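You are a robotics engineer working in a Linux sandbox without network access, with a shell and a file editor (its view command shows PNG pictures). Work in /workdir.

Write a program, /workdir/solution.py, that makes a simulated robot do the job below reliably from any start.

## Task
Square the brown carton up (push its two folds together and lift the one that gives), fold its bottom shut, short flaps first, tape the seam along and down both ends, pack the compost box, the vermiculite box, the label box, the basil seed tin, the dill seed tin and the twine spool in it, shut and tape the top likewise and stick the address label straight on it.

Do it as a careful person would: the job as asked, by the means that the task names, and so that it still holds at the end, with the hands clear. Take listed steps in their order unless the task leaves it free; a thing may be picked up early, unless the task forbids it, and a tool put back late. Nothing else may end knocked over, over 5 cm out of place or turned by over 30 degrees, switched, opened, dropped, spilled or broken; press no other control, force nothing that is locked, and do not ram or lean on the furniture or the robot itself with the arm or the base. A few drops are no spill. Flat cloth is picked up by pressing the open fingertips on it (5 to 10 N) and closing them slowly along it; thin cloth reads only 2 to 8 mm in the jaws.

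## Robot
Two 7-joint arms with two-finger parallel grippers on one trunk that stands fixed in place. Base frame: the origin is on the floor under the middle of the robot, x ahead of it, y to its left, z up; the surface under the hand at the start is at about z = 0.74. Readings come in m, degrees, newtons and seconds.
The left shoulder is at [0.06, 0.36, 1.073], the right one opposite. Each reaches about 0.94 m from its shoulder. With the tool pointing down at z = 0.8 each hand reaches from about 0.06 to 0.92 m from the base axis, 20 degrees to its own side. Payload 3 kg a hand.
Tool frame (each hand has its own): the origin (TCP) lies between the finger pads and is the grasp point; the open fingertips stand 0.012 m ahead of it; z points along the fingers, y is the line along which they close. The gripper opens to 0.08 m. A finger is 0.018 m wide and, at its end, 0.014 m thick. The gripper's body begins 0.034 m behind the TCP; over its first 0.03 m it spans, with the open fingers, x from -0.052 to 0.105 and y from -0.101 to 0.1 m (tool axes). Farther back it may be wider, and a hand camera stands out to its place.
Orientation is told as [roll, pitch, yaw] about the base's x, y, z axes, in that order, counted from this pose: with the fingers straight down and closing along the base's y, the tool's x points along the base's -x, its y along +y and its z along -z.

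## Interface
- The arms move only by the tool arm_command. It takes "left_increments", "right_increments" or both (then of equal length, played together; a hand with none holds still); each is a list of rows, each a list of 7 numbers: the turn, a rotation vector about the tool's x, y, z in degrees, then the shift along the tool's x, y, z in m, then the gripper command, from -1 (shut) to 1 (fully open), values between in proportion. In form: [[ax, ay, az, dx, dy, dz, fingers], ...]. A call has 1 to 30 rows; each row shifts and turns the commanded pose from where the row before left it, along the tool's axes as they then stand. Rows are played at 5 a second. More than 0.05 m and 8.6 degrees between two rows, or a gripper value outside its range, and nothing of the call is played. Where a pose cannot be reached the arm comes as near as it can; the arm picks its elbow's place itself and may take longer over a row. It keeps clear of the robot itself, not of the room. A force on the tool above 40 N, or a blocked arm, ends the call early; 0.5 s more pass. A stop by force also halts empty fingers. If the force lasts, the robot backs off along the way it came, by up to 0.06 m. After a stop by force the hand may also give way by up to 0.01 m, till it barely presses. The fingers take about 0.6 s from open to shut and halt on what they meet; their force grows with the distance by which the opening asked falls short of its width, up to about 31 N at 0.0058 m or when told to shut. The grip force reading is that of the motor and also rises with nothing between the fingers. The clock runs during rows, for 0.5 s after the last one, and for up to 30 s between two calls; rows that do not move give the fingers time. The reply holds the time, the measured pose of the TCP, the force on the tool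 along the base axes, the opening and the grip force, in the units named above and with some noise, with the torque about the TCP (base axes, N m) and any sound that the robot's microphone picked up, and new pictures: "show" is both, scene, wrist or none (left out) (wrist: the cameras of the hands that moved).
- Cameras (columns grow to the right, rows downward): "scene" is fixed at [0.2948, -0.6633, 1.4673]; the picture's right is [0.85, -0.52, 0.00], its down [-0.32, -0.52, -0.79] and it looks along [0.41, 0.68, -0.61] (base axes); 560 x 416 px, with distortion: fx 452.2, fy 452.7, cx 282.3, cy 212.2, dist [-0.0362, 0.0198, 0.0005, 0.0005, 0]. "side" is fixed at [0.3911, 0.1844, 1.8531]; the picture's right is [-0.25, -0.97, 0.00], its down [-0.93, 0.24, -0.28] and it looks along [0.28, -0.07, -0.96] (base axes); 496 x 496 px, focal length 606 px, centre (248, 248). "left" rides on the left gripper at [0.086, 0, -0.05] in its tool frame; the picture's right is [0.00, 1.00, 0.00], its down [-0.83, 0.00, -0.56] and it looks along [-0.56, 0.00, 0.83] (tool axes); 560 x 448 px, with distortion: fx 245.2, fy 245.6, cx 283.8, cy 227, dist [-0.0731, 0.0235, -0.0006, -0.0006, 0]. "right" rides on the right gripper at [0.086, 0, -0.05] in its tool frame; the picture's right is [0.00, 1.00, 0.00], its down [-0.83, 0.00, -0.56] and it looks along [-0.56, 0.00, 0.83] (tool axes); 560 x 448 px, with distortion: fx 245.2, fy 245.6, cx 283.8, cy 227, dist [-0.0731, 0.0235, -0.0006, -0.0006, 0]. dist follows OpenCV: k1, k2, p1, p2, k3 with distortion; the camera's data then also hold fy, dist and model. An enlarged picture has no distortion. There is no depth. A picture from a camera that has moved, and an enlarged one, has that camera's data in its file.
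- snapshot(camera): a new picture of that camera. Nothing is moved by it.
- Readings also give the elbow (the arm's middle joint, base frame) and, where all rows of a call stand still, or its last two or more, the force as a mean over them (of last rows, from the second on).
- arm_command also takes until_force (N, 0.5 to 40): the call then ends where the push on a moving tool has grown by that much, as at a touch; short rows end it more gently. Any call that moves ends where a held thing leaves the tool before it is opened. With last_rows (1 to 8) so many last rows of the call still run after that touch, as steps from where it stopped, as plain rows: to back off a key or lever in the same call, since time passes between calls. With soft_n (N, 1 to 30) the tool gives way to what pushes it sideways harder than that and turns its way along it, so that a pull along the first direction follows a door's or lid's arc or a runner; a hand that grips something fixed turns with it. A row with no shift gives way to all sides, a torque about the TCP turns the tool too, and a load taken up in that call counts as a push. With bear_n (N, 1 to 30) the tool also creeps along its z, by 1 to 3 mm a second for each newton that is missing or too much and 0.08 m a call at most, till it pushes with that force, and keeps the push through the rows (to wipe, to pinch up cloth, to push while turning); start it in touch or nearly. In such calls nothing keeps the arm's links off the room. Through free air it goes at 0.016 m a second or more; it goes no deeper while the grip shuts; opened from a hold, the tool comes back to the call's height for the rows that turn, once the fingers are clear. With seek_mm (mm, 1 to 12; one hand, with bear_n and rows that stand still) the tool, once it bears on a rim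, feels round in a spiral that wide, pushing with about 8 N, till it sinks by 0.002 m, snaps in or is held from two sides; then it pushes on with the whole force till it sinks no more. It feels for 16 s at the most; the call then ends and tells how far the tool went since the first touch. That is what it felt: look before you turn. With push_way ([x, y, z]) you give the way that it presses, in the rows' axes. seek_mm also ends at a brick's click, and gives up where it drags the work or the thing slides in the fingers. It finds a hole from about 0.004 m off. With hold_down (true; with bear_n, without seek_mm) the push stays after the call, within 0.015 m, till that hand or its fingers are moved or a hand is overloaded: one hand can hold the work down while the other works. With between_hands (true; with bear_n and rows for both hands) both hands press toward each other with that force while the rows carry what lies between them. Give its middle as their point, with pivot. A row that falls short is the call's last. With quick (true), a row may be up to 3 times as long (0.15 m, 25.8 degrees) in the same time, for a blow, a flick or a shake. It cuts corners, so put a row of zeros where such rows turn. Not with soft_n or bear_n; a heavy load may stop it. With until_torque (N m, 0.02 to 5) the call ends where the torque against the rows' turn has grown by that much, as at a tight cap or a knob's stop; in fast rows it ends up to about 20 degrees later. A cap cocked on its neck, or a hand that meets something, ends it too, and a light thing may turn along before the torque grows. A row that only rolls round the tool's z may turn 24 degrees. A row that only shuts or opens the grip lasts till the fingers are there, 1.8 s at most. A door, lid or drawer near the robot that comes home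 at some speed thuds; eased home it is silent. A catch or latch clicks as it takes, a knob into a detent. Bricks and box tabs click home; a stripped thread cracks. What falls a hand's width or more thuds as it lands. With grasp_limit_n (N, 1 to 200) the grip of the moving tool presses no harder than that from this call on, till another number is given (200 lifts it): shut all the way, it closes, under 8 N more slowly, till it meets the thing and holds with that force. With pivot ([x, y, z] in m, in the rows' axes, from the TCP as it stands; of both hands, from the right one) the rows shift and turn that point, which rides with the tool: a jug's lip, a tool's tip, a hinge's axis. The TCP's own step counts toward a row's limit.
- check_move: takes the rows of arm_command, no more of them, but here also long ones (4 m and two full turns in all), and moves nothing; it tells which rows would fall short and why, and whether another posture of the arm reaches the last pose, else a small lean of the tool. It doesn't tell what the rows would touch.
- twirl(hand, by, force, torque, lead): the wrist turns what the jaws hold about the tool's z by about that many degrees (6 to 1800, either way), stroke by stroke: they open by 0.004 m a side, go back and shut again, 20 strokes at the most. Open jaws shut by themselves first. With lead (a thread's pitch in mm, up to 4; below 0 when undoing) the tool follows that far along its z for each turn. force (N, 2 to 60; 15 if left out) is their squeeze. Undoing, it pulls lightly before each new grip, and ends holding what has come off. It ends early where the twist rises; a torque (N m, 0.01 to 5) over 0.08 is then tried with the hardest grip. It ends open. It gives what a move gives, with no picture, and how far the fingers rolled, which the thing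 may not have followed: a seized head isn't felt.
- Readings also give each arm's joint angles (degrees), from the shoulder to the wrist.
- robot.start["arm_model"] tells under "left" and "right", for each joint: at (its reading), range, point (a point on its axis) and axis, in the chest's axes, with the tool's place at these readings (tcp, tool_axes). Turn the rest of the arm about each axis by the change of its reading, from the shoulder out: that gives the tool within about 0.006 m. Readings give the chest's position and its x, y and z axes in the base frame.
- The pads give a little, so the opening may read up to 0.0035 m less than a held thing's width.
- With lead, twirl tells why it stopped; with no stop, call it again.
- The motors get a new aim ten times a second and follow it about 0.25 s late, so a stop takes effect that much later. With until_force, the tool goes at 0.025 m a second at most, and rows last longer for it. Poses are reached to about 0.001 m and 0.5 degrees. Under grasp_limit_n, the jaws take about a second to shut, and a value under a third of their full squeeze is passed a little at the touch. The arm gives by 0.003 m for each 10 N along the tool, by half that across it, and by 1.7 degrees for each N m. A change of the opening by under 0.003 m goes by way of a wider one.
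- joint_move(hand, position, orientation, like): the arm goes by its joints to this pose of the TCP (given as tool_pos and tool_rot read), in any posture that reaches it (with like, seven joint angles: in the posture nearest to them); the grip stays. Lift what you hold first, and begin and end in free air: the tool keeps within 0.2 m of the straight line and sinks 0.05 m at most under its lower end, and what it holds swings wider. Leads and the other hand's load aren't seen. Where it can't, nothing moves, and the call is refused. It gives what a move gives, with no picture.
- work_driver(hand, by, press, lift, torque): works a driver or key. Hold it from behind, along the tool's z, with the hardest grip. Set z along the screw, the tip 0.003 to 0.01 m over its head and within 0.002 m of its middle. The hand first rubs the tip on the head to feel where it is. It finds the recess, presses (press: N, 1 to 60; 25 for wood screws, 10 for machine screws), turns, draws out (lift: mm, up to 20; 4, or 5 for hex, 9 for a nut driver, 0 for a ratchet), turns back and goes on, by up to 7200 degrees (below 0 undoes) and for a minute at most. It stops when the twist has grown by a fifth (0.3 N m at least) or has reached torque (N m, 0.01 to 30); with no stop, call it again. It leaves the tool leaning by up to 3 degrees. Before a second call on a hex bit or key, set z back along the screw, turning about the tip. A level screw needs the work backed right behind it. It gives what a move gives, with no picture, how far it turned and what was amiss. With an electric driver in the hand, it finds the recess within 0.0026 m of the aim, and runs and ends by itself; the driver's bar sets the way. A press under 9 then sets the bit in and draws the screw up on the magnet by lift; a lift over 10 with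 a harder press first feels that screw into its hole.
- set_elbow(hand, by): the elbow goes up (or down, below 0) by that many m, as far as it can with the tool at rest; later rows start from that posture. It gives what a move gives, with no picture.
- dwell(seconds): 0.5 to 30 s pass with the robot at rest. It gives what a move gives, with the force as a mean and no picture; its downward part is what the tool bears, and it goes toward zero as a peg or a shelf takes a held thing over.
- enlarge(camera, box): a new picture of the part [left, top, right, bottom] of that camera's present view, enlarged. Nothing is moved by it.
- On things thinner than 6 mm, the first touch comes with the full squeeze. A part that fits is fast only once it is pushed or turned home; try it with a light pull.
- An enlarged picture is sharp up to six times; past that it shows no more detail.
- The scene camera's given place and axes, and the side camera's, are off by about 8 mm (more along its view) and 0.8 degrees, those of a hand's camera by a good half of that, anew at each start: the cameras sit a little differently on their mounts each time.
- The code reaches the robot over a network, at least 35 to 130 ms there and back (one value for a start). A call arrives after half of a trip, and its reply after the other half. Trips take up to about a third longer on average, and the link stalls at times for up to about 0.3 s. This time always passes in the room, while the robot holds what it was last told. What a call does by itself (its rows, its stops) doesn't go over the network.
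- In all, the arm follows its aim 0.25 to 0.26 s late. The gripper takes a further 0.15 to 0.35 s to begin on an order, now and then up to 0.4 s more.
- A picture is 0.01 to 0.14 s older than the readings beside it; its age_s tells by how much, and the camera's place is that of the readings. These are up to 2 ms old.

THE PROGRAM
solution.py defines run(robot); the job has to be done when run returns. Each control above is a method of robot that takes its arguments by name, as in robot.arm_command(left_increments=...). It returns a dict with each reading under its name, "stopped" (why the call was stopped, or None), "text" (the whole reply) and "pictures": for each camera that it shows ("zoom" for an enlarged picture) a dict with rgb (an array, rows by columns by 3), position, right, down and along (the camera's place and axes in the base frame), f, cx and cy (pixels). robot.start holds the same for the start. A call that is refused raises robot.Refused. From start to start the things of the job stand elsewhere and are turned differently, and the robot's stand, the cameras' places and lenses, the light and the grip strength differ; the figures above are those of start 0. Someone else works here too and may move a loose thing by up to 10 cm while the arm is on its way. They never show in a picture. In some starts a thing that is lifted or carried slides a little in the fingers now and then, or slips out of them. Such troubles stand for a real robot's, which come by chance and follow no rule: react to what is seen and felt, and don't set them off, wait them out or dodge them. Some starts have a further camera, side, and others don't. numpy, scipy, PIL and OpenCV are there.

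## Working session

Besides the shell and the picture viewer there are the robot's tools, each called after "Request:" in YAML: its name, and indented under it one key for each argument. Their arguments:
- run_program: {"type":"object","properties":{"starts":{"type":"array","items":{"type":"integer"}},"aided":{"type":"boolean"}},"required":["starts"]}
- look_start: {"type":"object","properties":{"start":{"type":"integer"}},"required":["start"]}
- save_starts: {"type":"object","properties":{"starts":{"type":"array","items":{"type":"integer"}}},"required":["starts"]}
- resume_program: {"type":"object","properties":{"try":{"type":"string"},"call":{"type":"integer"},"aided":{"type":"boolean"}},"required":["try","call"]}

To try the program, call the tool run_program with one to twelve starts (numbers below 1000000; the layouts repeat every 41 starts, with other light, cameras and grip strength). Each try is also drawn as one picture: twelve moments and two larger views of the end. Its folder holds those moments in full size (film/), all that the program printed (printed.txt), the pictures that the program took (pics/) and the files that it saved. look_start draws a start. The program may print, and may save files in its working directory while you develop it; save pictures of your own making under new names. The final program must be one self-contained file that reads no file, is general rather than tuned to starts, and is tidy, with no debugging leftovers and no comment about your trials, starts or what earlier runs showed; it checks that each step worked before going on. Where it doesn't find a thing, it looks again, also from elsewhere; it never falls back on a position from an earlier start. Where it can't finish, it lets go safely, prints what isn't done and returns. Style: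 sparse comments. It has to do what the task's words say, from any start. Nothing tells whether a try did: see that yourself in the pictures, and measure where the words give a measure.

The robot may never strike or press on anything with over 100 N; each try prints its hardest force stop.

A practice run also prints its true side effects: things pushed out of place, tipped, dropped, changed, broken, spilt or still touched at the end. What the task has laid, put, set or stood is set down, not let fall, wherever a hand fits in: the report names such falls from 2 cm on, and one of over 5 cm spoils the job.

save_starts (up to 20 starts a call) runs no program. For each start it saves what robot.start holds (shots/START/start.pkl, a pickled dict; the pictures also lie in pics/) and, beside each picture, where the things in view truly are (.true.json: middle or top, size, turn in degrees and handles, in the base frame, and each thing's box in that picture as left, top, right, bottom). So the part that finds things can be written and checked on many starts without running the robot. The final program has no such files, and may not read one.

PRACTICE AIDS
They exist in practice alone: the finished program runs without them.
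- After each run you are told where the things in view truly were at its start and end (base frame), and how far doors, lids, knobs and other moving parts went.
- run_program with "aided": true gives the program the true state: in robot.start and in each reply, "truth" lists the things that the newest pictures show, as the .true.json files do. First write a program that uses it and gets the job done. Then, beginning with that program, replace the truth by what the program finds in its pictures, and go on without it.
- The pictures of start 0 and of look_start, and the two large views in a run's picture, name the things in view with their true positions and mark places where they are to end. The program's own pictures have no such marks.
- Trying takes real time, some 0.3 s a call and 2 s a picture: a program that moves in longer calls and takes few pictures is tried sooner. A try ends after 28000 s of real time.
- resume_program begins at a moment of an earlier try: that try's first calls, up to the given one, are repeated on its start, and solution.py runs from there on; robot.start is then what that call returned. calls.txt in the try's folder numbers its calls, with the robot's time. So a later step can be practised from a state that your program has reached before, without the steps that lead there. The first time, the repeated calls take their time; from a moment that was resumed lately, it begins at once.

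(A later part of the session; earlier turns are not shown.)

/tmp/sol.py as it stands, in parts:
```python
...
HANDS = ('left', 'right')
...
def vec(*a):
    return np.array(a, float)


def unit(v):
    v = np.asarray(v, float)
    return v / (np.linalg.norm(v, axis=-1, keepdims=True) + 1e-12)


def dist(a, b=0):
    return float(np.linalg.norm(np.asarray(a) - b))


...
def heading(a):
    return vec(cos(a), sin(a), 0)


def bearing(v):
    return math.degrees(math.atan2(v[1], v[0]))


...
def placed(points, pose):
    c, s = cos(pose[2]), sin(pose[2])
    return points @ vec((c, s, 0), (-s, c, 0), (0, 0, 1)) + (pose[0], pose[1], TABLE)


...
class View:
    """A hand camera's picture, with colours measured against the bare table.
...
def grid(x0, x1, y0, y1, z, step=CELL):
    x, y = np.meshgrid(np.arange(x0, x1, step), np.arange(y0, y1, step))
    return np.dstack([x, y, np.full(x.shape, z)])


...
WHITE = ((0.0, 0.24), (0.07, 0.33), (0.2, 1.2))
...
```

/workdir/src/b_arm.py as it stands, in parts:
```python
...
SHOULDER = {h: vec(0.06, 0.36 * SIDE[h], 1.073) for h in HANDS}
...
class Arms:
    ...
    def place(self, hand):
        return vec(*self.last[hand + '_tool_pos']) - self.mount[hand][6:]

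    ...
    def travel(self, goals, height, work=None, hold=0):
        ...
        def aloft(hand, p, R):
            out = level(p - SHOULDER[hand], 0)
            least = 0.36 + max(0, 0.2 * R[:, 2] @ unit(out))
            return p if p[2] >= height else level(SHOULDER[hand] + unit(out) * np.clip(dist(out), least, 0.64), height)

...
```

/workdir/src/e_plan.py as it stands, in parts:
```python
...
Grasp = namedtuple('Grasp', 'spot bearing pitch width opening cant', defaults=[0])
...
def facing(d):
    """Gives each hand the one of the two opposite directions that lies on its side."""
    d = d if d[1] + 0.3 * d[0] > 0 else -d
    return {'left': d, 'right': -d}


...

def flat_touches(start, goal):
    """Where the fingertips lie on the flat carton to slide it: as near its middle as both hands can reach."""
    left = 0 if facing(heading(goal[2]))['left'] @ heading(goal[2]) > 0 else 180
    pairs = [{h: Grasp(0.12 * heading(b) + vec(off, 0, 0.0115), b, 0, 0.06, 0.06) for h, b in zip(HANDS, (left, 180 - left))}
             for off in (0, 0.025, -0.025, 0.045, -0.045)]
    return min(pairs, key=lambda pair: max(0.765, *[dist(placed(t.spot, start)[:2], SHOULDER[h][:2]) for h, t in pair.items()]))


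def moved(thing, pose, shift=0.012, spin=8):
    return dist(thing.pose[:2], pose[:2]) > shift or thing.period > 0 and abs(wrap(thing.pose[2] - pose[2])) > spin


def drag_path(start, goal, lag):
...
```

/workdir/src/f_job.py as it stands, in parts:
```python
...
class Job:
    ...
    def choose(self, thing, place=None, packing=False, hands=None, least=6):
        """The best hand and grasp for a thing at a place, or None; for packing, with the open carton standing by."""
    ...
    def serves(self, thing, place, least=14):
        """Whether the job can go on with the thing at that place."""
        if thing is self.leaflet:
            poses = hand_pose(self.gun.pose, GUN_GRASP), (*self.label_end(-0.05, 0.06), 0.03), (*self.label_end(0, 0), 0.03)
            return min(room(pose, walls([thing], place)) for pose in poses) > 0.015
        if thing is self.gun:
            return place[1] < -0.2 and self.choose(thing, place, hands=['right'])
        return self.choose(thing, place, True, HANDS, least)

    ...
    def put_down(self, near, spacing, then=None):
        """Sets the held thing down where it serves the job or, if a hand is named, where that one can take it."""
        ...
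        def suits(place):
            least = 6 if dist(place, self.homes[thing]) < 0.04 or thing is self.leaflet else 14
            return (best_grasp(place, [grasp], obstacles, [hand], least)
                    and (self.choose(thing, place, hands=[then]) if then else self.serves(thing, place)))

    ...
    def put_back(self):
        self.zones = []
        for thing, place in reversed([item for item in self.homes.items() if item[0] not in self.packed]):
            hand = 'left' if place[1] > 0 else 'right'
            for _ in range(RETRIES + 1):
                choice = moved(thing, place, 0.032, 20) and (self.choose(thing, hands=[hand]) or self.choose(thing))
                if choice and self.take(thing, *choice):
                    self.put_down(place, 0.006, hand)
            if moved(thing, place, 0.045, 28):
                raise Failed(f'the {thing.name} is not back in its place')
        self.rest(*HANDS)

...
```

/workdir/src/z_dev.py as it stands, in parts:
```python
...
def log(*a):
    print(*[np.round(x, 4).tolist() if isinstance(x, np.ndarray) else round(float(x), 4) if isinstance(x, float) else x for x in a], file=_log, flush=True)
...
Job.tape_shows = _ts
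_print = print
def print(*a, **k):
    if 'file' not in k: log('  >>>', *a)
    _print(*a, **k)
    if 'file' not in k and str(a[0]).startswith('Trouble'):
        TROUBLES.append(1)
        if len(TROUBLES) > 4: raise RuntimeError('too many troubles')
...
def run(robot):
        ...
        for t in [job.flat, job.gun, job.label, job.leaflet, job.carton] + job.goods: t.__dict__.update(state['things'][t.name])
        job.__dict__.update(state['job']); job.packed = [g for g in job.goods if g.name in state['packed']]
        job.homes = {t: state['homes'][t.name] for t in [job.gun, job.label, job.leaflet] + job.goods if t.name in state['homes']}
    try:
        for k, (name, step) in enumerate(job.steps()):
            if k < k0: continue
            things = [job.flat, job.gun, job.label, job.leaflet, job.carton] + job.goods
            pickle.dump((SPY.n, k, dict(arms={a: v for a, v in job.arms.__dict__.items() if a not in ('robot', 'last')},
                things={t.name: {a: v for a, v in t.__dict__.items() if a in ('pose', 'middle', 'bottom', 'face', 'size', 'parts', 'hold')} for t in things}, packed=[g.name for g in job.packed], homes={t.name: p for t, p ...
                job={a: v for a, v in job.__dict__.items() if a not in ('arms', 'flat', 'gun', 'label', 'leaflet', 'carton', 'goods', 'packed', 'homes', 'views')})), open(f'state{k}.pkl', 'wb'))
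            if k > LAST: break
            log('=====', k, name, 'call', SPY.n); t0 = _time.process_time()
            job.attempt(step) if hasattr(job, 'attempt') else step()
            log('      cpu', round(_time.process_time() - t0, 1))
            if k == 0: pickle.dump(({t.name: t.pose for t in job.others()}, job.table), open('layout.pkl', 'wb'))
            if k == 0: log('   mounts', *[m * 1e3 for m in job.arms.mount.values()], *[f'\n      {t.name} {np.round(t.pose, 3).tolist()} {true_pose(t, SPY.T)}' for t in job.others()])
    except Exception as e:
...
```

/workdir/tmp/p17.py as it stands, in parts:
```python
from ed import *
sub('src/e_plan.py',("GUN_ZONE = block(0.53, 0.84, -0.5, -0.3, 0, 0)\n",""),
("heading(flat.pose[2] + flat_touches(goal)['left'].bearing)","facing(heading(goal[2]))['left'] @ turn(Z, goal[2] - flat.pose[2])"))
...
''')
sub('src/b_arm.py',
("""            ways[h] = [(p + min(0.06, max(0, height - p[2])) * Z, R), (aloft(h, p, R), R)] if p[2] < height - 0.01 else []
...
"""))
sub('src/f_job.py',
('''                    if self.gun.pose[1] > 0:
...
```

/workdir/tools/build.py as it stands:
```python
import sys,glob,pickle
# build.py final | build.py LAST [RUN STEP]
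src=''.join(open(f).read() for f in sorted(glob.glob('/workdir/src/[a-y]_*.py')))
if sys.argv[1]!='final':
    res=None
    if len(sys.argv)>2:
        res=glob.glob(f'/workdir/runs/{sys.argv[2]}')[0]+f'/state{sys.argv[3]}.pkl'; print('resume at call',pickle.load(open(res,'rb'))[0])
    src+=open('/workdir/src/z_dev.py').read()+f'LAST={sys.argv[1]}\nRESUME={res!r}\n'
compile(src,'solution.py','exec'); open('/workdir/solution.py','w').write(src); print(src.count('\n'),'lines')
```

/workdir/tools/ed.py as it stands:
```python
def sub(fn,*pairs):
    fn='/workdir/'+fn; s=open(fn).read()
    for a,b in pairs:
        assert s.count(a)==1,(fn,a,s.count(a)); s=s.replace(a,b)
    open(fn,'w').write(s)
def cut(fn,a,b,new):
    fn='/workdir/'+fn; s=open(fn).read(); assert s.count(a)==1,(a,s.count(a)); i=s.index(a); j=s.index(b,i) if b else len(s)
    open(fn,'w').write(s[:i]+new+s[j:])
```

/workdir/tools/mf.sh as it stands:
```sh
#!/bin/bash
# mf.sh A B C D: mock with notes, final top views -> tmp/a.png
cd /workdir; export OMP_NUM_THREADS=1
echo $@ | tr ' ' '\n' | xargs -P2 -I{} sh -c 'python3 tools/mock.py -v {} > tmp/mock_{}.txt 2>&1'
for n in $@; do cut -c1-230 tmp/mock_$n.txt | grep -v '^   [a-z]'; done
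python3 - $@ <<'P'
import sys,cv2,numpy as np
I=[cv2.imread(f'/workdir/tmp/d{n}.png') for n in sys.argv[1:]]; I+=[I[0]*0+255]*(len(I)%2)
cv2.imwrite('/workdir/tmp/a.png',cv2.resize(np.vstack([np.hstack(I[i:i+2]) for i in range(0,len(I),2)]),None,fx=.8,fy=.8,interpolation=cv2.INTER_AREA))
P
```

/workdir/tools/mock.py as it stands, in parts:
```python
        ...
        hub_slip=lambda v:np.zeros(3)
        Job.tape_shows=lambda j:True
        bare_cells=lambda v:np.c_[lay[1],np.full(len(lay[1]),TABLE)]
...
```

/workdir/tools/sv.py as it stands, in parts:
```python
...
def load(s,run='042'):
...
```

View /workdir/tmp/a.png

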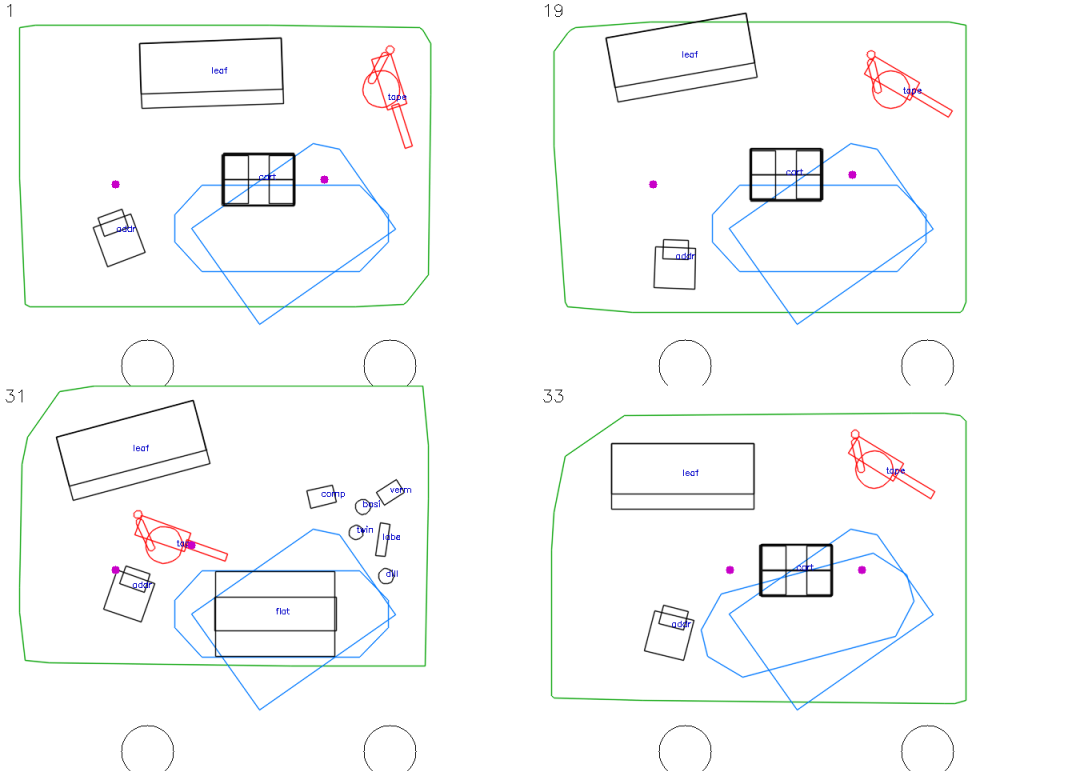

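```bash
cd /workdir; cat > tmp/p18.py <<'P'
from ed import *
sub('src/b_arm.py',("np.clip(dist(out), least, 0.64), height)","np.clip(dist(out), least, most), height)"),
("            least = 0.36 + max(0, 0.2 * R[:, 2] @ unit(out))\n","            least, most = 0.36 + max(0, 0.2 * R[:, 2] @ unit(out)), np.interp(height, (0.92, 1), (0.74, 0.64))\n"))
cut('src/e_plan.py','def flat_touches(start, goal):','def moved(','''def flat_touches(start, goal):
    """Where the fingertips lie on the flat carton to slide it: as near its middle as both hands can reach."""
    left = 0 if facing(heading(goal[2]))['left'] @ heading(goal[2]) > 0 else 180
    for off in (0, 0.025, -0.025, 0.045, -0.045):
        spots = {(h, b): 0.12 * heading(b) + vec(off, 0, 0.0115) for h, b in zip(HANDS, (left, 180 - left))}
        reach = {h: dist(placed(spot, start)[:2], SHOULDER[h][:2]) for (h, _), spot in spots.items()}
        if max(reach.values()) < 0.775:
            break
    return {h: Grasp(spot, b, -10 * (0.42 < reach[h] < 0.62), 0.06, 0.06) for (h, b), spot in spots.items()}


''')
sub('src/f_job.py',
("            return place[1] < -0.2 and self.choose(","            return bearing(place - SHOULDER['right']) < 22 and self.choose("),
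("self.choose(thing, place, hands=[then]) if then else","self.choose(thing, place, hands=[then], least=least) if then else"))
sub('tools/mock.py',("        Job.tape_shows=","        coloured=lambda v,p,c:float(len(v)>1)\n        Job.tape_shows="))
P
PYTHONPATH=tools python3 tmp/p18.py; tools/mf.sh 1 19 31 33 18 29 | grep -v "wrist spin"
```

```text
1 done 668 calls 1309 s; cpu 59 jm 98 elbow 3
     150 >clear_zones:1455>put_aside:1413>put_down:1406>set_down:1373 right hand near tape gun 0.003 
19 done 633 calls 1239 s; cpu 60 jm 80 elbow 2
31 done 625 calls 1230 s; cpu 60 jm 73 elbow 2
33 done 628 calls 1252 s; cpu 45 jm 65 elbow 5
     75 0>bring_flat:1485>put_aside:1413>put_down:1406>set_down:1378 right margin j4 4.925 (array([ 0.384, -0.396,  0.831]), array([ -24.,   -3.,   19.,  169.,    4.,   13., -173.]))
     77 square_up:1570>bring_flat:1487>approach:1314 right margin j4 4.59 (array([ 0.384, -0.396,  0.861]), array([ -22.,  -10.,   18.,  169.,    9.,   21., -177.]))
     77 square_up:1570>bring_flat:1487>approach:1314 arms close w7/w6 0.018 
     152 square_up:1571>raise_wall:1560 left margin j4 4.47 (array([0.405, 0.223, 0.878]), array([-93.,  28.,  96., 170.,  -8.,   5., -65.]))
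     153 square_up:1571>raise_wall:1561>rest:1177 left margin j4 4.282 (array([0.405, 0.223, 0.908]), array([-106.,   30.,  109.,  170.,  -11.,   12.,  -61.]))
     168 stand_up:1620>tumble:1598 left margin j4 2.502 (array([0.39 , 0.206, 0.979]), array([ -30.,  -84.,   75.,  171.,  100.,   64., -109.]))
     170 stand_up:1620>tumble:1600 left margin j4 2.741 (array([0.391, 0.201, 0.939]), array([ -31.,  -81.,   85.,  171.,  111.,   61., -111.]))
     558 put_back:1465>put_down:1406>set_down:1368 GUN near carton -0.001 
     606 put_back:1465>put_down:1406>set_down:1373 left margin j4 4.939 (array([0.309, 0.083, 0.987]), array([ 15., -40.,  47., 169.,   8.,  24., -38.]))
18 done 448 calls 939 s; cpu 17 jm 58 elbow 3
29 done 430 calls 902 s; cpu 18 jm 54 elbow 2
     45 square_up:1570>bring_flat:1487>approach:1314 arms close w7/w6 0.005 
     45 square_up:1570>bring_flat:1487>approach:1314 arms close w7/fore 0.004 
     48 square_up:1570>bring_flat:1488>drag:1418 arms close w7/fore 0.013 
     49 square_up:1570>bring_flat:1488>drag:1421 arms close w7/fore 0.02 
     51 square_up:1570>bring_flat:1488>drag:1423 arms close w7/fore 0.019 
     51 square_up:1570>bring_flat:1488>drag:1423 arms close w7/w6 0.03 
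```

View /workdir/tmp/a.png

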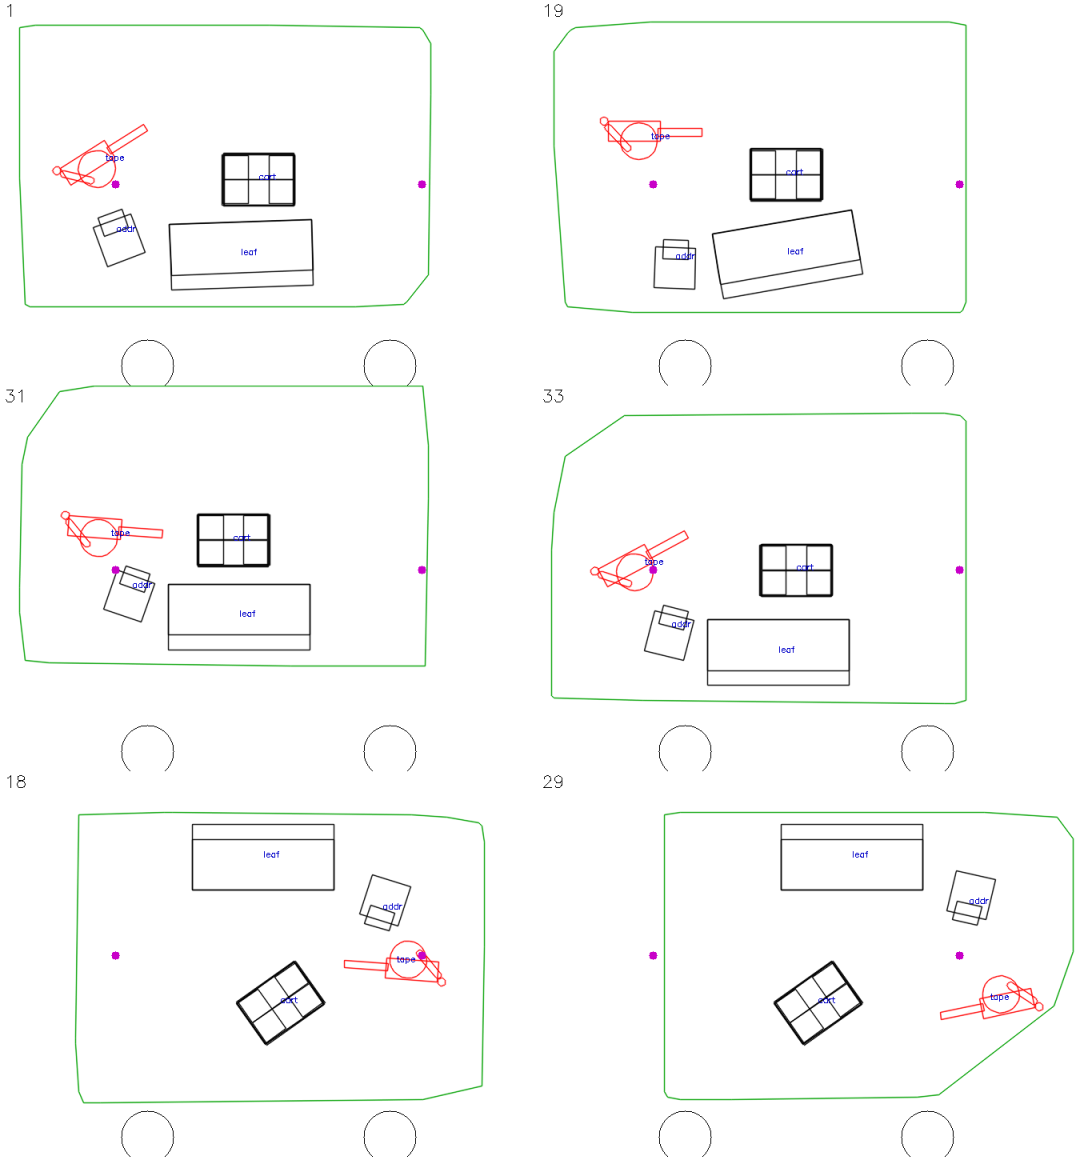

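```bash
cd /workdir; cat > tmp/p19.py <<'P'
from ed import *
sub('src/f_job.py',("self.put_down(place, 0.006, hand)","self.put_down(place, 0.006 if choice[0] == hand else 0.04, hand)"))
sub('src/z_dev.py',("_print = print\n","""_col = coloured
def coloured(*a):
    out = _col(*a); log('    coloured', out); return out
_print = print
"""),("('pose', 'middle', 'bottom', 'face', 'size', 'parts', 'hold')","('pose', 'middle', 'bottom', 'face', 'size', 'parts', 'hold', 'period', 'fallen')"))
P
PYTHONPATH=tools python3 tmp/p19.py; cat > tmp/t.py <<'P'
import glob,pickle
exec(''.join(open(f).read() for f in sorted(glob.glob('/workdir/src/[a-y]_*.py'))))
for run in ('051_start2','051_start13','051_start25'):
    pics,fits,mount=pickle.load(open(f'runs/{run}/pics.pkl','rb')); bare={}; V={}
    for n,cam,pic,tr,gap in pics:
        v=View(pic,mount[cam],gap or .08,bare.get(cam)); bare[cam]=v.bare; V[n]=v
    lab=[f for f in fits if f[2]=='address label'][-1]; c=[f for f in fits if f[2]=='carton'][-1]; c0=[f for f in fits if f[2]=='carton'][-2]
    out=[coloured([V[lab[0]]],placed(grid(0,.05,-.03,.03,.075),lab[4]),WHITE)]
    for f,vs in ((c,[V[c[0]],V[c[0]-1]]),(c0,[V[c0[0]]])):
        for s in (1,-1):
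            spot=placed(vec(0,.036*s,0),f[4]); out.append(coloured(vs,placed(grid(-.05,.05,-.03,.03,.1085),(*spot[:2],f[4][2])),WHITE))
    print(run,np.round(out,2))
P
python3 tmp/t.py; python3 tools/mock.py 33 0 | cut -c1-200; python3 tools/build.py 12
```

```text
051_start2 [0.95 0.02 0.82 0.   0.  ]
051_start13 [0.96 0.   0.85 0.   0.  ]
051_start25 [0.94 0.81 0.   0.   0.  ]
33 done 628 calls 1259 s; cpu 38 jm 65 elbow 4
     75 0>bring_flat:1485>put_aside:1413>put_down:1406>set_down:1378 right margin j4 4.925 
     77 square_up:1570>bring_flat:1487>approach:1314 right margin j4 4.59 
     77 square_up:1570>bring_flat:1487>approach:1314 arms close w7/w6 0.018 
     152 square_up:1571>raise_wall:1560 left margin j4 4.47 
     153 square_up:1571>raise_wall:1561>rest:1177 left margin j4 4.282 
     168 stand_up:1620>tumble:1598 left margin j4 2.502 
     170 stand_up:1620>tumble:1600 left margin j4 2.741 
     498 stick_label:1932>make_room:1927>measure:1278>tumble:1600 left wrist spin -102.222 
     499 stick_label:1932>make_room:1927>measure:1278>tumble:1603 left wrist spin -100.177 
     606 put_back:1465>put_down:1406>set_down:1373 left margin j4 4.935 
0 done 425 calls 895 s; cpu 13 jm 57 elbow 3
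     71 stand_up:1620>tumble:1600 left wrist spin -148.907 
     72 stand_up:1620>tumble:1603 left wrist spin -148.223 
     73 stand_up:1620>tumble:1611 left wrist spin -133.022 
2127 lines
```

Request:
run_program:
  starts: [124,118,128,141]
  aided: true

```text
start 124: the program ran to its end; ended at 1384 s after 674 calls; force stops 0; side effects: none; picture: runs/053_start124/film.png
truly, at the start (base frame, m): brown carton middle [0.693, 0.097, 0.742], turned 92.0 degrees; compost box middle [0.8, -0.12, 0.76], turned 89.0 degrees; brown carton inside top [0.738, 0.099, 0.818], turned 92.0 degrees; vermiculite box middle [0.654, -0.095, 0.758], turned -99.0 degrees; label box middle [0.594, -0.211, 0.75], turned 18.0 degrees; basil seed tin middle [0.727, -0.211, 0.752], turned 179.0 degrees; dill seed tin middle [0.342, -0.252, 0.752], turned 66.0 degrees; twine spool middle [0.591, -0.402, 0.76], turned 51.0 degrees; address label middle [0.46, 0.454, 0.815], turned 110.0 degrees; brown carton back top flap middle [0.6, 0.244, 0.751], turned to 0.0 degrees (shut 90.0, open 0.0); brown carton back wall middle [0.689, 0.247, 0.751], turned to 178.0 degrees (shut 90.0, open 0.0); brown carton back bottom flap middle [0.777, 0.25, 0.751], turned to 0.0 degrees (shut 90.0, open 0.0); red tape gun middle [0.675, 0.481, 0.769], turned 122.0 degrees; label feeder middle [0.436, 0.445, 0.777], turned 110.0 degrees; brown carton front top flap middle [0.605, 0.094, 0.742], turned to 0.0 degrees (shut 90.0, open 0.0); brown carton left top flap middle [0.61, 0.064, 0.748], turned to 0.0 degrees (shut 90.0, open 0.0)
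truly, at the end (base frame, m): brown carton middle [0.538, 0.031, 0.792], turned 89.0 degrees; compost box middle [0.599, 0.082, 0.767], turned -92.0 degrees; brown carton inside top [0.615, 0.03, 0.748], turned 89.0 degrees; vermiculite box middle [0.595, -0.021, 0.765], turned 93.0 degrees; label box middle [0.647, 0.052, 0.757], turned -91.0 degrees; basil seed tin middle [0.598, 0.07, 0.8], turned -120.0 degrees; dill seed tin middle [0.593, 0.022, 0.793], turned 116.0 degrees; twine spool middle [0.64, -0.019, 0.767], turned -99.0 degrees; address label middle [0.582, 0.038, 0.845], turned 179.0 degrees; brown carton right top flap middle [0.617, 0.1, 0.839], turned to 89.7 degrees (shut 90.0, open 0.0); brown carton left top flap middle [0.613, -0.037, 0.839], turned to 89.7 degrees (shut 90.0, open 0.0); brown carton right wall middle [0.617, 0.139, 0.793], turned to 88.7 degrees (shut 90.0, open 0.0); brown carton back top flap middle [0.654, 0.033, 0.843], turned to 90.0 degrees (shut 90.0, open 0.0); brown carton left wall middle [0.614, -0.075, 0.793], turned to 88.7 degrees (shut 90.0, open 0.0); brown carton front top flap middle [0.576, 0.031, 0.843], turned to 90.0 degrees (shut 90.0, open 0.0); brown carton back wall middle [0.692, 0.032, 0.793], turned to 91.3 degrees (shut 90.0, open 0.0)
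truly, parts that move: brown carton back top flap turns from 90 (shut) to 0 (open) degrees: 0 at the start, -132.7 to 90.3 on the way, 90 at the end; brown carton back wall turns from 90 (shut) to 0 (open) degrees: 178 at the start, 47.2 to 178 on the way, 91.3 at the end; brown carton back bottom flap turns from 90 (shut) to 0 (open) degrees: 0 at the start, -69 to 90.3 on the way, 89.9 at the end; brown carton front top flap turns from 90 (shut) to 0 (open) degrees: 0 at the start, -133.2 to 90.3 on the way, 90 at the end; brown carton left top flap turns from 90 (shut) to 0 (open) degrees: 0 at the start, 0 to 98.9 on the way, 89.7 at the end; brown carton right wall turns from 90 (shut) to 0 (open) degrees: 2 at the start, 2 to 89.8 on the way, 88.7 at the end; brown carton right top flap turns from 90 (shut) to 0 (open) degrees: -0 at the start, -0 to 97.1 on the way, 89.7 at the end; brown carton right bottom flap turns from 90 (shut) to 0 (open) degrees: -0 at the start, -0 to 147.4 on the way, 89.7 at the end
Trouble: the tape gun slipped out of the fingers.
Trouble: stopped in row 1 (right hand): the held thing left the tool.
Trouble: the leaflet is not back in its place.
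Trouble: the leaflet is not back in its place.
Trouble: the leaflet is not back in its place.
FAILED put things back RuntimeError('too many troubles')

start 118: the program ran to its end; ended at 880 s after 425 calls; force stops 0; side effects: none; picture: runs/053_start118/film.png
truly, at the start (base frame, m): brown carton middle [0.579, 0.011, 0.742], turned -91.0 degrees; compost box middle [0.576, 0.265, 0.76], turned 117.0 degrees; brown carton inside top [0.534, 0.011, 0.819], turned -91.0 degrees; vermiculite box middle [0.708, 0.287, 0.758], turned 29.0 degrees; label box middle [0.658, 0.168, 0.75], turned 164.0 degrees; basil seed tin middle [0.609, 0.416, 0.752], turned 93.0 degrees; dill seed tin middle [0.536, 0.398, 0.752], turned 176.0 degrees; twine spool middle [0.822, 0.332, 0.76], turned -165.0 degrees; address label middle [0.811, -0.299, 0.815], turned -99.0 degrees; brown carton back top flap middle [0.666, -0.14, 0.751], turned to 0.0 degrees (shut 90.0, open 0.0); brown carton back wall middle [0.577, -0.139, 0.751], turned to 178.0 degrees (shut 90.0, open 0.0); label feeder middle [0.836, -0.303, 0.777], turned -99.0 degrees; brown carton back bottom flap middle [0.489, -0.138, 0.751], turned to 0.1 degrees (shut 90.0, open 0.0); leaflet middle [0.871, 0.009, 0.873], turned -94.0 degrees; brown carton front top flap middle [0.668, 0.01, 0.742], turned to 0.0 degrees (shut 90.0, open 0.0); brown carton left top flap middle [0.664, 0.04, 0.749], turned to 0.0 degrees (shut 90.0, open 0.0)
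truly, at the end (base frame, m): brown carton middle [0.519, 0.024, 0.792], turned -51.0 degrees; compost box middle [0.42, -0.001, 0.767], turned 129.0 degrees; brown carton inside top [0.46, -0.025, 0.748], turned -51.0 degrees; vermiculite box middle [0.476, -0.076, 0.765], turned 128.0 degrees; label box middle [0.473, 0.012, 0.756], turned -50.0 degrees; dill seed tin middle [0.455, -0.052, 0.795], turned 176.0 degrees; twine spool middle [0.512, -0.047, 0.767], turned -158.0 degrees; address label middle [0.487, 0.001, 0.845], turned 40.0 degrees; red tape gun middle [0.48, -0.384, 0.769], turned -87.0 degrees; teaspoon middle [0.59, -0.75, 0.857], turned -15.0 degrees; bowl of vermiculite middle [0.73, -0.75, 0.875], turned -90.0 degrees; plant mister trigger middle [0.926, -0.705, 1.03], turned to -0.0 degrees (shut 0.0, open 20.0); plant mister middle [0.9, -0.72, 0.962], turned -150.0 degrees; label feeder middle [0.836, -0.303, 0.777], turned -99.0 degrees
truly, parts that move: brown carton back top flap turns from 90 (shut) to 0 (open) degrees: 0 at the start, -134 to 90 on the way, 89.7 at the end; brown carton back wall turns from 90 (shut) to 0 (open) degrees: 178 at the start, 47 to 178 on the way, 90.2 at the end; brown carton back bottom flap turns from 90 (shut) to 0 (open) degrees: 0.1 at the start, -69.5 to 90.3 on the way, 90 at the end; brown carton front top flap turns from 90 (shut) to 0 (open) degrees: 0 at the start, -130.4 to 90 on the way, 90 at the end; brown carton left top flap turns from 90 (shut) to 0 (open) degrees: 0 at the start, 0 to 95.2 on the way, 89.7 at the end; brown carton left bottom flap turns from 90 (shut) to 0 (open) degrees: 0 at the start, 0 to 143.6 on the way, 89.7 at the end; brown carton left wall turns from 90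 (shut) to 0 (open) degrees: 2 at the start, 2 to 91.6 on the way, 89.8 at the end; brown carton front bottom flap turns from 90 (shut) to 0 (open) degrees: 0 at the start, -68.2 to 90.3 on the way, 90 at the end

start 128: the program ran to its end; ended at 903 s after 433 calls; force stops 0; side effects: kit vermiculite broken; picture: runs/053_start128/film.png
truly, at the start (base frame, m): compost box middle [0.553, 0.302, 0.76], turned 68.0 degrees; brown carton inside top [0.578, 0.117, 0.819], turned -123.0 degrees; vermiculite box middle [0.759, 0.279, 0.758], turned -174.0 degrees; label box middle [0.805, 0.406, 0.75], turned 3.0 degrees; basil seed tin middle [0.689, 0.479, 0.752], turned 44.0 degrees; dill seed tin middle [0.552, 0.437, 0.752], turned -117.0 degrees; twine spool middle [0.784, 0.521, 0.76], turned -145.0 degrees; address label middle [0.846, -0.279, 0.815], turned -107.0 degrees; brown carton back wall middle [0.533, -0.033, 0.751], turned to 178.0 degrees (shut 90.0, open 0.0); brown carton right wall middle [0.517, -0.059, 0.744], turned to 2.0 degrees (shut 90.0, open 0.0); brown carton back bottom flap middle [0.459, 0.015, 0.751], turned to 0.0 degrees (shut 90.0, open 0.0); brown carton back top flap middle [0.607, -0.082, 0.751], turned to 0.1 degrees (shut 90.0, open 0.0); brown carton right bottom flap middle [0.446, -0.012, 0.744], turned to -0.0 degrees (shut 90.0, open 0.0); brown carton right top flap middle [0.588, -0.105, 0.744], turned to -0.0 degrees (shut 90.0, open 0.0); brown carton left wall middle [0.631, 0.118, 0.749], turned to 2.0 degrees (shut 90.0, open 0.0); brown carton front bottom flap middle [0.541, 0.141, 0.742], turned to 0.0 degrees (shut 90.0, open 0.0)
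truly, at the end (base frame, m): brown carton middle [0.535, -0.004, 0.792], turned -57.0 degrees; compost box middle [0.43, -0.016, 0.767], turned -58.0 degrees; brown carton inside top [0.471, -0.046, 0.748], turned -57.0 degrees; vermiculite box middle [0.481, -0.105, 0.765], turned -60.0 degrees; label box middle [0.485, -0.011, 0.756], turned -56.0 degrees; basil seed tin middle [0.431, -0.022, 0.8], turned -146.0 degrees; dill seed tin middle [0.458, -0.069, 0.793], turned -140.0 degrees; twine spool middle [0.522, -0.075, 0.767], turned -141.0 degrees; address label middle [0.502, -0.03, 0.845], turned 32.0 degrees; red tape gun middle [0.568, -0.324, 0.769], turned -93.0 degrees; teaspoon middle [0.64, -0.7, 0.857], turned -15.0 degrees; bowl of vermiculite middle [0.78, -0.7, 0.875], turned -90.0 degrees; plant mister middle [0.95, -0.67, 0.962], turned -150.0 degrees; brown carton right wall middle [0.529, -0.137, 0.792], turned to 89.1 degrees (shut 90.0, open 0.0); brown carton right top flap middle [0.508, -0.105, 0.839], turned to 89.8 degrees (shut 90.0, open 0.0); label feeder middle [0.871, -0.286, 0.777], turned -107.0 degrees
truly, parts that move: brown carton back wall turns from 90 (shut) to 0 (open) degrees: 178 at the start, 46.8 to 178 on the way, 90.9 at the end; brown carton right wall turns from 90 (shut) to 0 (open) degrees: 2 at the start, 2 to 133.2 on the way, 89.1 at the end; brown carton back bottom flap turns from 90 (shut) to 0 (open) degrees: 0 at the start, -69.9 to 90.3 on the way, 90 at the end; brown carton back top flap turns from 90 (shut) to 0 (open) degrees: 0.1 at the start, -133.2 to 90.2 on the way, 90 at the end; brown carton right bottom flap turns from 90 (shut) to 0 (open) degrees: -0 at the start, -0 to 143.7 on the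 way, 89.7 at the end; brown carton right top flap turns from 90 (shut) to 0 (open) degrees: -0 at the start, -0 to 96.3 on the way, 89.8 at the end; brown carton left wall turns from 90 (shut) to 0 (open) degrees: 2 at the start, 2 to 90 on the way, 89.1 at the end; brown carton front bottom flap turns from 90 (shut) to 0 (open) degrees: 0 at the start, -69.8 to 90.3 on the way, 90 at the end

start 141: the program ran to its end; ended at 902 s after 456 calls; force stops 1, the hardest at 40 N; side effects: none; picture: runs/053_start141/film.png
truly, at the start (base frame, m): compost box middle [0.667, 0.163, 0.76], turned -28.0 degrees; brown carton inside top [0.535, -0.016, 0.818], turned 153.0 degrees; vermiculite box middle [0.516, 0.42, 0.758], turned -143.0 degrees; label box middle [0.81, 0.334, 0.75], turned -60.0 degrees; basil seed tin middle [0.504, 0.329, 0.752], turned 136.0 degrees; dill seed tin middle [0.62, 0.319, 0.752], turned 33.0 degrees; twine spool middle [0.688, 0.454, 0.76], turned 29.0 degrees; address label middle [0.74, -0.339, 0.815], turned -108.0 degrees; brown carton left wall middle [0.541, -0.07, 0.748], turned to 2.0 degrees (shut 90.0, open 0.0); brown carton left top flap middle [0.502, -0.145, 0.748], turned to 0.0 degrees (shut 90.0, open 0.0); brown carton front top flap middle [0.473, -0.135, 0.742], turned to 0.0 degrees (shut 90.0, open 0.0); brown carton left bottom flap middle [0.58, 0.006, 0.748], turned to 0.0 degrees (shut 90.0, open 0.0); brown carton back wall middle [0.381, 0.013, 0.751], turned to 178.0 degrees (shut 90.0, open 0.0); brown carton front bottom flap middle [0.555, 0.023, 0.742], turned to 0.0 degrees (shut 90.0, open 0.0); brown carton back top flap middle [0.34, -0.066, 0.751], turned to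 0.0 degrees (shut 90.0, open 0.0); brown carton back bottom flap middle [0.422, 0.092, 0.751], turned to 0.0 degrees (shut 90.0, open 0.0)
truly, at the end (base frame, m): brown carton middle [0.401, -0.087, 0.792], turned 127.0 degrees; compost box middle [0.416, -0.016, 0.767], turned 127.0 degrees; brown carton inside top [0.462, -0.041, 0.748], turned 127.0 degrees; vermiculite box middle [0.474, -0.097, 0.765], turned 126.0 degrees; label box middle [0.476, -0.007, 0.756], turned -52.0 degrees; basil seed tin middle [0.42, -0.019, 0.8], turned -56.0 degrees; dill seed tin middle [0.447, -0.066, 0.794], turned 28.0 degrees; twine spool middle [0.516, -0.069, 0.774], turned 30.0 degrees; address label middle [0.431, -0.063, 0.845], turned 37.0 degrees; red tape gun middle [0.586, -0.374, 0.769], turned -93.0 degrees; label feeder middle [0.765, -0.347, 0.777], turned -108.0 degrees; teaspoon middle [0.59, -0.75, 0.857], turned -15.0 degrees; bowl of vermiculite middle [0.73, -0.75, 0.875], turned -90.0 degrees; plant mister trigger middle [0.926, -0.705, 1.03], turned to -0.0 degrees (shut 0.0, open 20.0); plant mister middle [0.9, -0.72, 0.962], turned -150.0 degrees; brown carton left wall middle [0.526, -0.126, 0.792], turned to 89.3 degrees (shut 90.0, open 0.0)
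truly, parts that move: brown carton left wall turns from 90 (shut) to 0 (open) degrees: 2 at the start, 2 to 92.3 on the way, 89.3 at the end; brown carton left top flap turns from 90 (shut) to 0 (open) degrees: 0 at the start, 0 to 94.5 on the way, 89.7 at the end; brown carton front top flap turns from 90 (shut) to 0 (open) degrees: 0 at the start, -134.4 to 90.1 on the way, 89.9 at the end; brown carton left bottom flap turns from 90 (shut) to 0 (open) degrees: 0 at the start, 0 to 141.8 on the way, 89.7 at the end; brown carton back wall turns from 90 (shut) to 0 (open) degrees: 178 at the start, 46.7 to 178 on the way, 90.7 at the end; brown carton front bottom flap turns from 90 (shut) to 0 (open) degrees: 0 at the start, -68.7 to 90.3 on the way, 90 at the end; brown carton back top flap turns from 90 (shut) to 0 (open) degrees: 0 at the start, -131.7 to 90.1 on the way, 89.9 at the end; brown carton back bottom flap turns from 90 (shut) to 0 (open) degrees: 0 at the start, -69 to 90.3 on the way, 90 at the end
```

```bash
cd /workdir
cat tools/tp.sh; grep -n "=====" runs/053_start128/log.txt; sed -n '/===== 5/,/===== 6/p' runs/053_start128/log.txt | grep -v "PIC\|follow carton" | sed 's/attempt:[0-9]*>//; s/ q\[[^]]*\]//g' | cut -c1-190 | sed -n 8,62p
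```

```text
#!/bin/bash
# tp.sh RUN PATTERN : compact lines, forces in (u,w,z) for yaw -55
python3 - "$@" <<'P'
import re,sys,numpy as np
L=open(f'/workdir/runs/{sys.argv[1]}/log.txt').read().split('\n'); a=np.radians(-55); u=np.array([np.cos(a),np.sin(a),0]); w=np.cross([0,0,1],u); M=np.array([u,w,[0,0,1]]); O=np.array([.46,-.035,0])
lo,hi=(int(sys.argv[3]),int(sys.argv[4])) if len(sys.argv)>3 else (0,9999)
for i,l in enumerate(L):
    if re.search(sys.argv[2],l) and '|' in l and lo<=int(l.split()[0])<=hi:
        o=[l.split()[0],'>'.join(x for x in l.split()[2].split('>')[-2:])]
        for h,p,F,g,q in re.findall(r'\|([lr]) (\[.*?\]) F(\[.*?\]) g([\d.]+) q(\[.*?\])',l):
            o+=[h,str((M@(np.array(eval(p))-O)*1000).round().astype(int).tolist()).replace(' ',''),'F'+str((M@eval(F)).round().astype(int).tolist()).replace(' ',''),g[2:]]+([q] if '-q' in sys.argv[-1] else [])
        if L[i+1].strip().startswith('!'): o.append(re.sub(r"[\[\]'!]|heard:|stopped in|\(right hand\)|\(left hand\)|the force on the tool",'',L[i+1]).strip()[:42])
        print(*o)
P
1:===== 0 find the things call 0
43:===== 1 square the carton call 19
107:===== 2 stand it on end call 67
129:===== 3 shut and tape its bottom call 85
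257:===== 4 turn it over call 186
284:===== 5 pack the goods call 209
390:===== 6 shut and tape its top call 296
510:===== 7 stick the label on call 390
558:===== 8 put things back call 431
216 442.1 pack:1869>open_top:1866>splay:1649 |l [0.563,0.037,0.823] F[2.7,0.8,4.5] g0.030 |r [0.36,-0.104,0.822] F[-4.0,-2.9,3.0] g0.030
217 445.5 pack:1869>open_top:1866>splay:1650 |l [0.539,0.021,0.96] F[-0.3,0.9,0.3] g0.030 |r [0.382,-0.089,0.961] F[0.3,-0.7,-0.2] g0.030
218 448.4 ttempt:2010>pack:1869>open_top:1866>splay:1652>measure:1261>travel:426 |l [0.46,0.163,1.107] F[0.1,0.3,-0.1] g0.080 |r [0.461,-0.232,1.108] F[-0.2,-0.1,-0.9] g0.080
221 451.1 :1869>open_top:1866>splay:1652>measure:1275>untwist:454>joint_move:432 |r [0.46,-0.232,1.107] F[-0.1,0.3,-0.2] g0.080
222 453.1 0>pack:1873>pack_one:1885>take:1323>make_way:1189>rest:1177>travel:426 |r [0.602,-0.459,1.082] F[0.5,-0.7,0.1] g0.080
223 454.5 k_one:1885>take:1323>make_way:1189>rest:1179>unwind:448>joint_move:432 |r [0.602,-0.456,1.121] F[0.6,-0.5,-0.8] g0.080
224 457.4 ttempt:2010>pack:1873>pack_one:1885>take:1325>approach:1314>travel:426 |l [0.541,0.278,0.824] F[0.5,-0.1,0.4] g0.074
    follow compost box True [0.553, 0.3012, 67.6126] [1.0, 1.0] err(mm,deg) [-0.0, -0.8] -0.4 tilt 0 age 0 
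226 458.4 pack:1873>pack_one:1885>take:1328 |l [0.542,0.278,0.809] F[-0.4,0.8,1.0] g0.074
227 460.0 pack:1873>pack_one:1885>take:1329 |l [0.542,0.278,0.784] F[-0.6,-0.5,-0.3] g0.074
228 462.0 pack:1873>pack_one:1885>take:1330>grip:342 |l [0.542,0.279,0.783] F[0.4,0.1,-0.1] g0.051
229 463.5 pack:1873>pack_one:1885>take:1336 |l [0.542,0.278,0.853] F[0.4,-1.2,-2.1] g0.051
230 468.3 pack:1873>pack_one:1890>travel:426 |l [0.418,-0.002,1.002] F[-0.6,0.8,-2.1] g0.051
231 470.1 pack:1873>pack_one:1891 |l [0.418,-0.002,0.846] F[-0.4,0.3,-0.6] g0.051
232 473.4 pack:1873>pack_one:1892>touch:357 |l [0.418,-0.002,0.814] F[0.4,0.0,-0.9] g0.051 
      ! ["stopped in row 13 (left hand): the force on the tool changed by as much as was asked; the commanded pose now lies on the row's line, as far along as the tool got"]
233 474.5 pack:1873>pack_one:1892>touch:357 |l [0.418,-0.003,0.814] F[-0.1,0.5,1.0] g0.051 
      ! ["stopped in row 2 (left hand): the force on the tool changed by as much as was asked; the commanded pose now lies on the row's line, as far along as the tool got"]
234 476.5 pack:1873>pack_one:1894>grip:342 |l [0.418,-0.002,0.814] F[-0.1,-0.1,1.4] g0.058
235 478.2 pack:1873>pack_one:1897 |l [0.417,-0.003,1.0] F[0.7,0.2,-0.9] g0.058
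236 481.8 ttempt:2010>pack:1873>pack_one:1885>take:1325>approach:1314>travel:426 |l [0.732,0.277,0.825] F[-0.6,-0.3,0.2] g0.067
    follow vermiculite box True [0.7587, 0.2776, 5.8586] [1.0, 1.0] err(mm,deg) [-0.3, -1.4] -0.1 tilt 0 age 0 
238 482.9 pack:1873>pack_one:1885>take:1328 |l [0.733,0.275,0.805] F[-0.7,-0.9,0.6] g0.067
239 484.6 pack:1873>pack_one:1885>take:1329 |l [0.733,0.276,0.776] F[-0.3,0.2,0.3] g0.067
240 486.9 pack:1873>pack_one:1885>take:1330>grip:342 |l [0.733,0.276,0.776] F[0.7,-0.4,-0.3] g0.040 
      ! ['heard: crack']
241 488.3 pack:1873>pack_one:1885>take:1336 |l [0.733,0.276,0.846] F[0.1,-0.1,-0.1] g0.040
242 493.2 pack:1873>pack_one:1890>travel:426 |l [0.471,-0.087,0.998] F[0.6,0.2,-0.2] g0.040
243 495.0 pack:1873>pack_one:1891 |l [0.472,-0.088,0.843] F[0.1,0.1,-0.2] g0.040
244 498.3 pack:1873>pack_one:1892>touch:357 |l [0.472,-0.088,0.811] F[0.3,-0.2,1.3] g0.040 
      ! ["stopped in row 13 (left hand): the force on the tool changed by as much as was asked; the commanded pose now lies on the row's line, as far along as the tool got"]
245 500.3 pack:1873>pack_one:1894>grip:342 |l [0.472,-0.088,0.81] F[0.3,-0.6,3.2] g0.051
246 502.0 pack:1873>pack_one:1897 |l [0.468,-0.088,1.0] F[0.4,-0.9,-0.5] g0.051
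247 507.1 ttempt:2010>pack:1873>pack_one:1885>take:1325>approach:1314>travel:426 |l [0.757,0.405,0.824] F[1.0,0.0,-0.2] g0.050
    follow label box True [0.8042, 0.4051, 3.502] [1.0, 1.0] err(mm,deg) [-0.8, -0.9] 0.5 tilt 0 age 0 
249 508.1 pack:1873>pack_one:1885>take:1328 |l [0.757,0.404,0.81] F[-0.1,0.6,0.9] g0.050
250 510.4 pack:1873>pack_one:1885>take:1329 |l [0.757,0.405,0.766] F[-0.5,-0.7,0.0] g0.050
251 512.4 pack:1873>pack_one:1885>take:1330>grip:342 |l [0.757,0.405,0.766] F[0.3,0.1,-0.5] g0.026
252 513.9 pack:1873>pack_one:1885>take:1336 |l [0.758,0.404,0.835] F[-0.8,-0.8,-0.2] g0.026
253 517.6 pack:1873>pack_one:1890>travel:426 |l [0.456,0.024,1.002] F[-0.3,1.1,-0.7] g0.026
254 519.5 pack:1873>pack_one:1891 |l [0.458,0.026,0.846] F[0.5,-0.5,0.6] g0.026
255 522.6 pack:1873>pack_one:1892>touch:357 |l [0.458,0.026,0.815] F[-0.6,-0.3,0.8] g0.026 
      ! ["stopped in row 12 (left hand): the force on the tool changed by as much as was asked; the commanded pose now lies on the row's line, as far along as the tool got"]
256 523.8 pack:1873>pack_one:1892>touch:357 |l [0.458,0.025,0.815] F[-0.9,0.3,1.4] g0.026 
      ! ["stopped in row 3 (left hand): the force on the tool changed by as much as was asked; the commanded pose now lies on the row's line, as far along as the tool got"]
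257 525.8 pack:1873>pack_one:1894>grip:342 |l [0.457,0.026,0.815] F[-0.8,-0.5,0.2] g0.034
258 527.5 pack:1873>pack_one:1897 |l [0.458,0.025,1.0] F[0.3,-1.4,0.1] g0.034
259 534.1 ttempt:2010>pack:1873>pack_one:1885>take:1325>approach:1314>travel:426 |l [0.688,0.48,0.819] F[0.9,0.1,-0.2] g0.068
    follow basil seed tin True [0.6898, 0.4779, 13.6384] [1.0, 1.0] err(mm,deg) [0.8, -1.1] -30.4 tilt 0 age 0 
261 535.2 pack:1873>pack_one:1885>take:1328 |l [0.688,0.479,0.805] F[-0.6,0.9,0.5] g0.068
262 537.6 pack:1873>pack_one:1885>take:1329 |l [0.687,0.48,0.761] F[0.5,-0.3,0.6] g0.068
263 539.6 pack:1873>pack_one:1885>take:1330>grip:342 |l [0.687,0.48,0.761] F[0.2,-0.6,0.1] g0.043
264 541.0 pack:1873>pack_one:1885>take:1336 |l [0.688,0.479,0.832] F[0.1,0.0,-0.6] g0.043
265 547.6 pack:1873>pack_one:1890>travel:426 |l [0.423,-0.011,1.001] F[-0.5,0.0,-0.7] g0.043
266 549.4 pack:1873>pack_one:1891 |l [0.422,-0.011,0.845] F[-0.3,-0.2,1.0] g0.043
```

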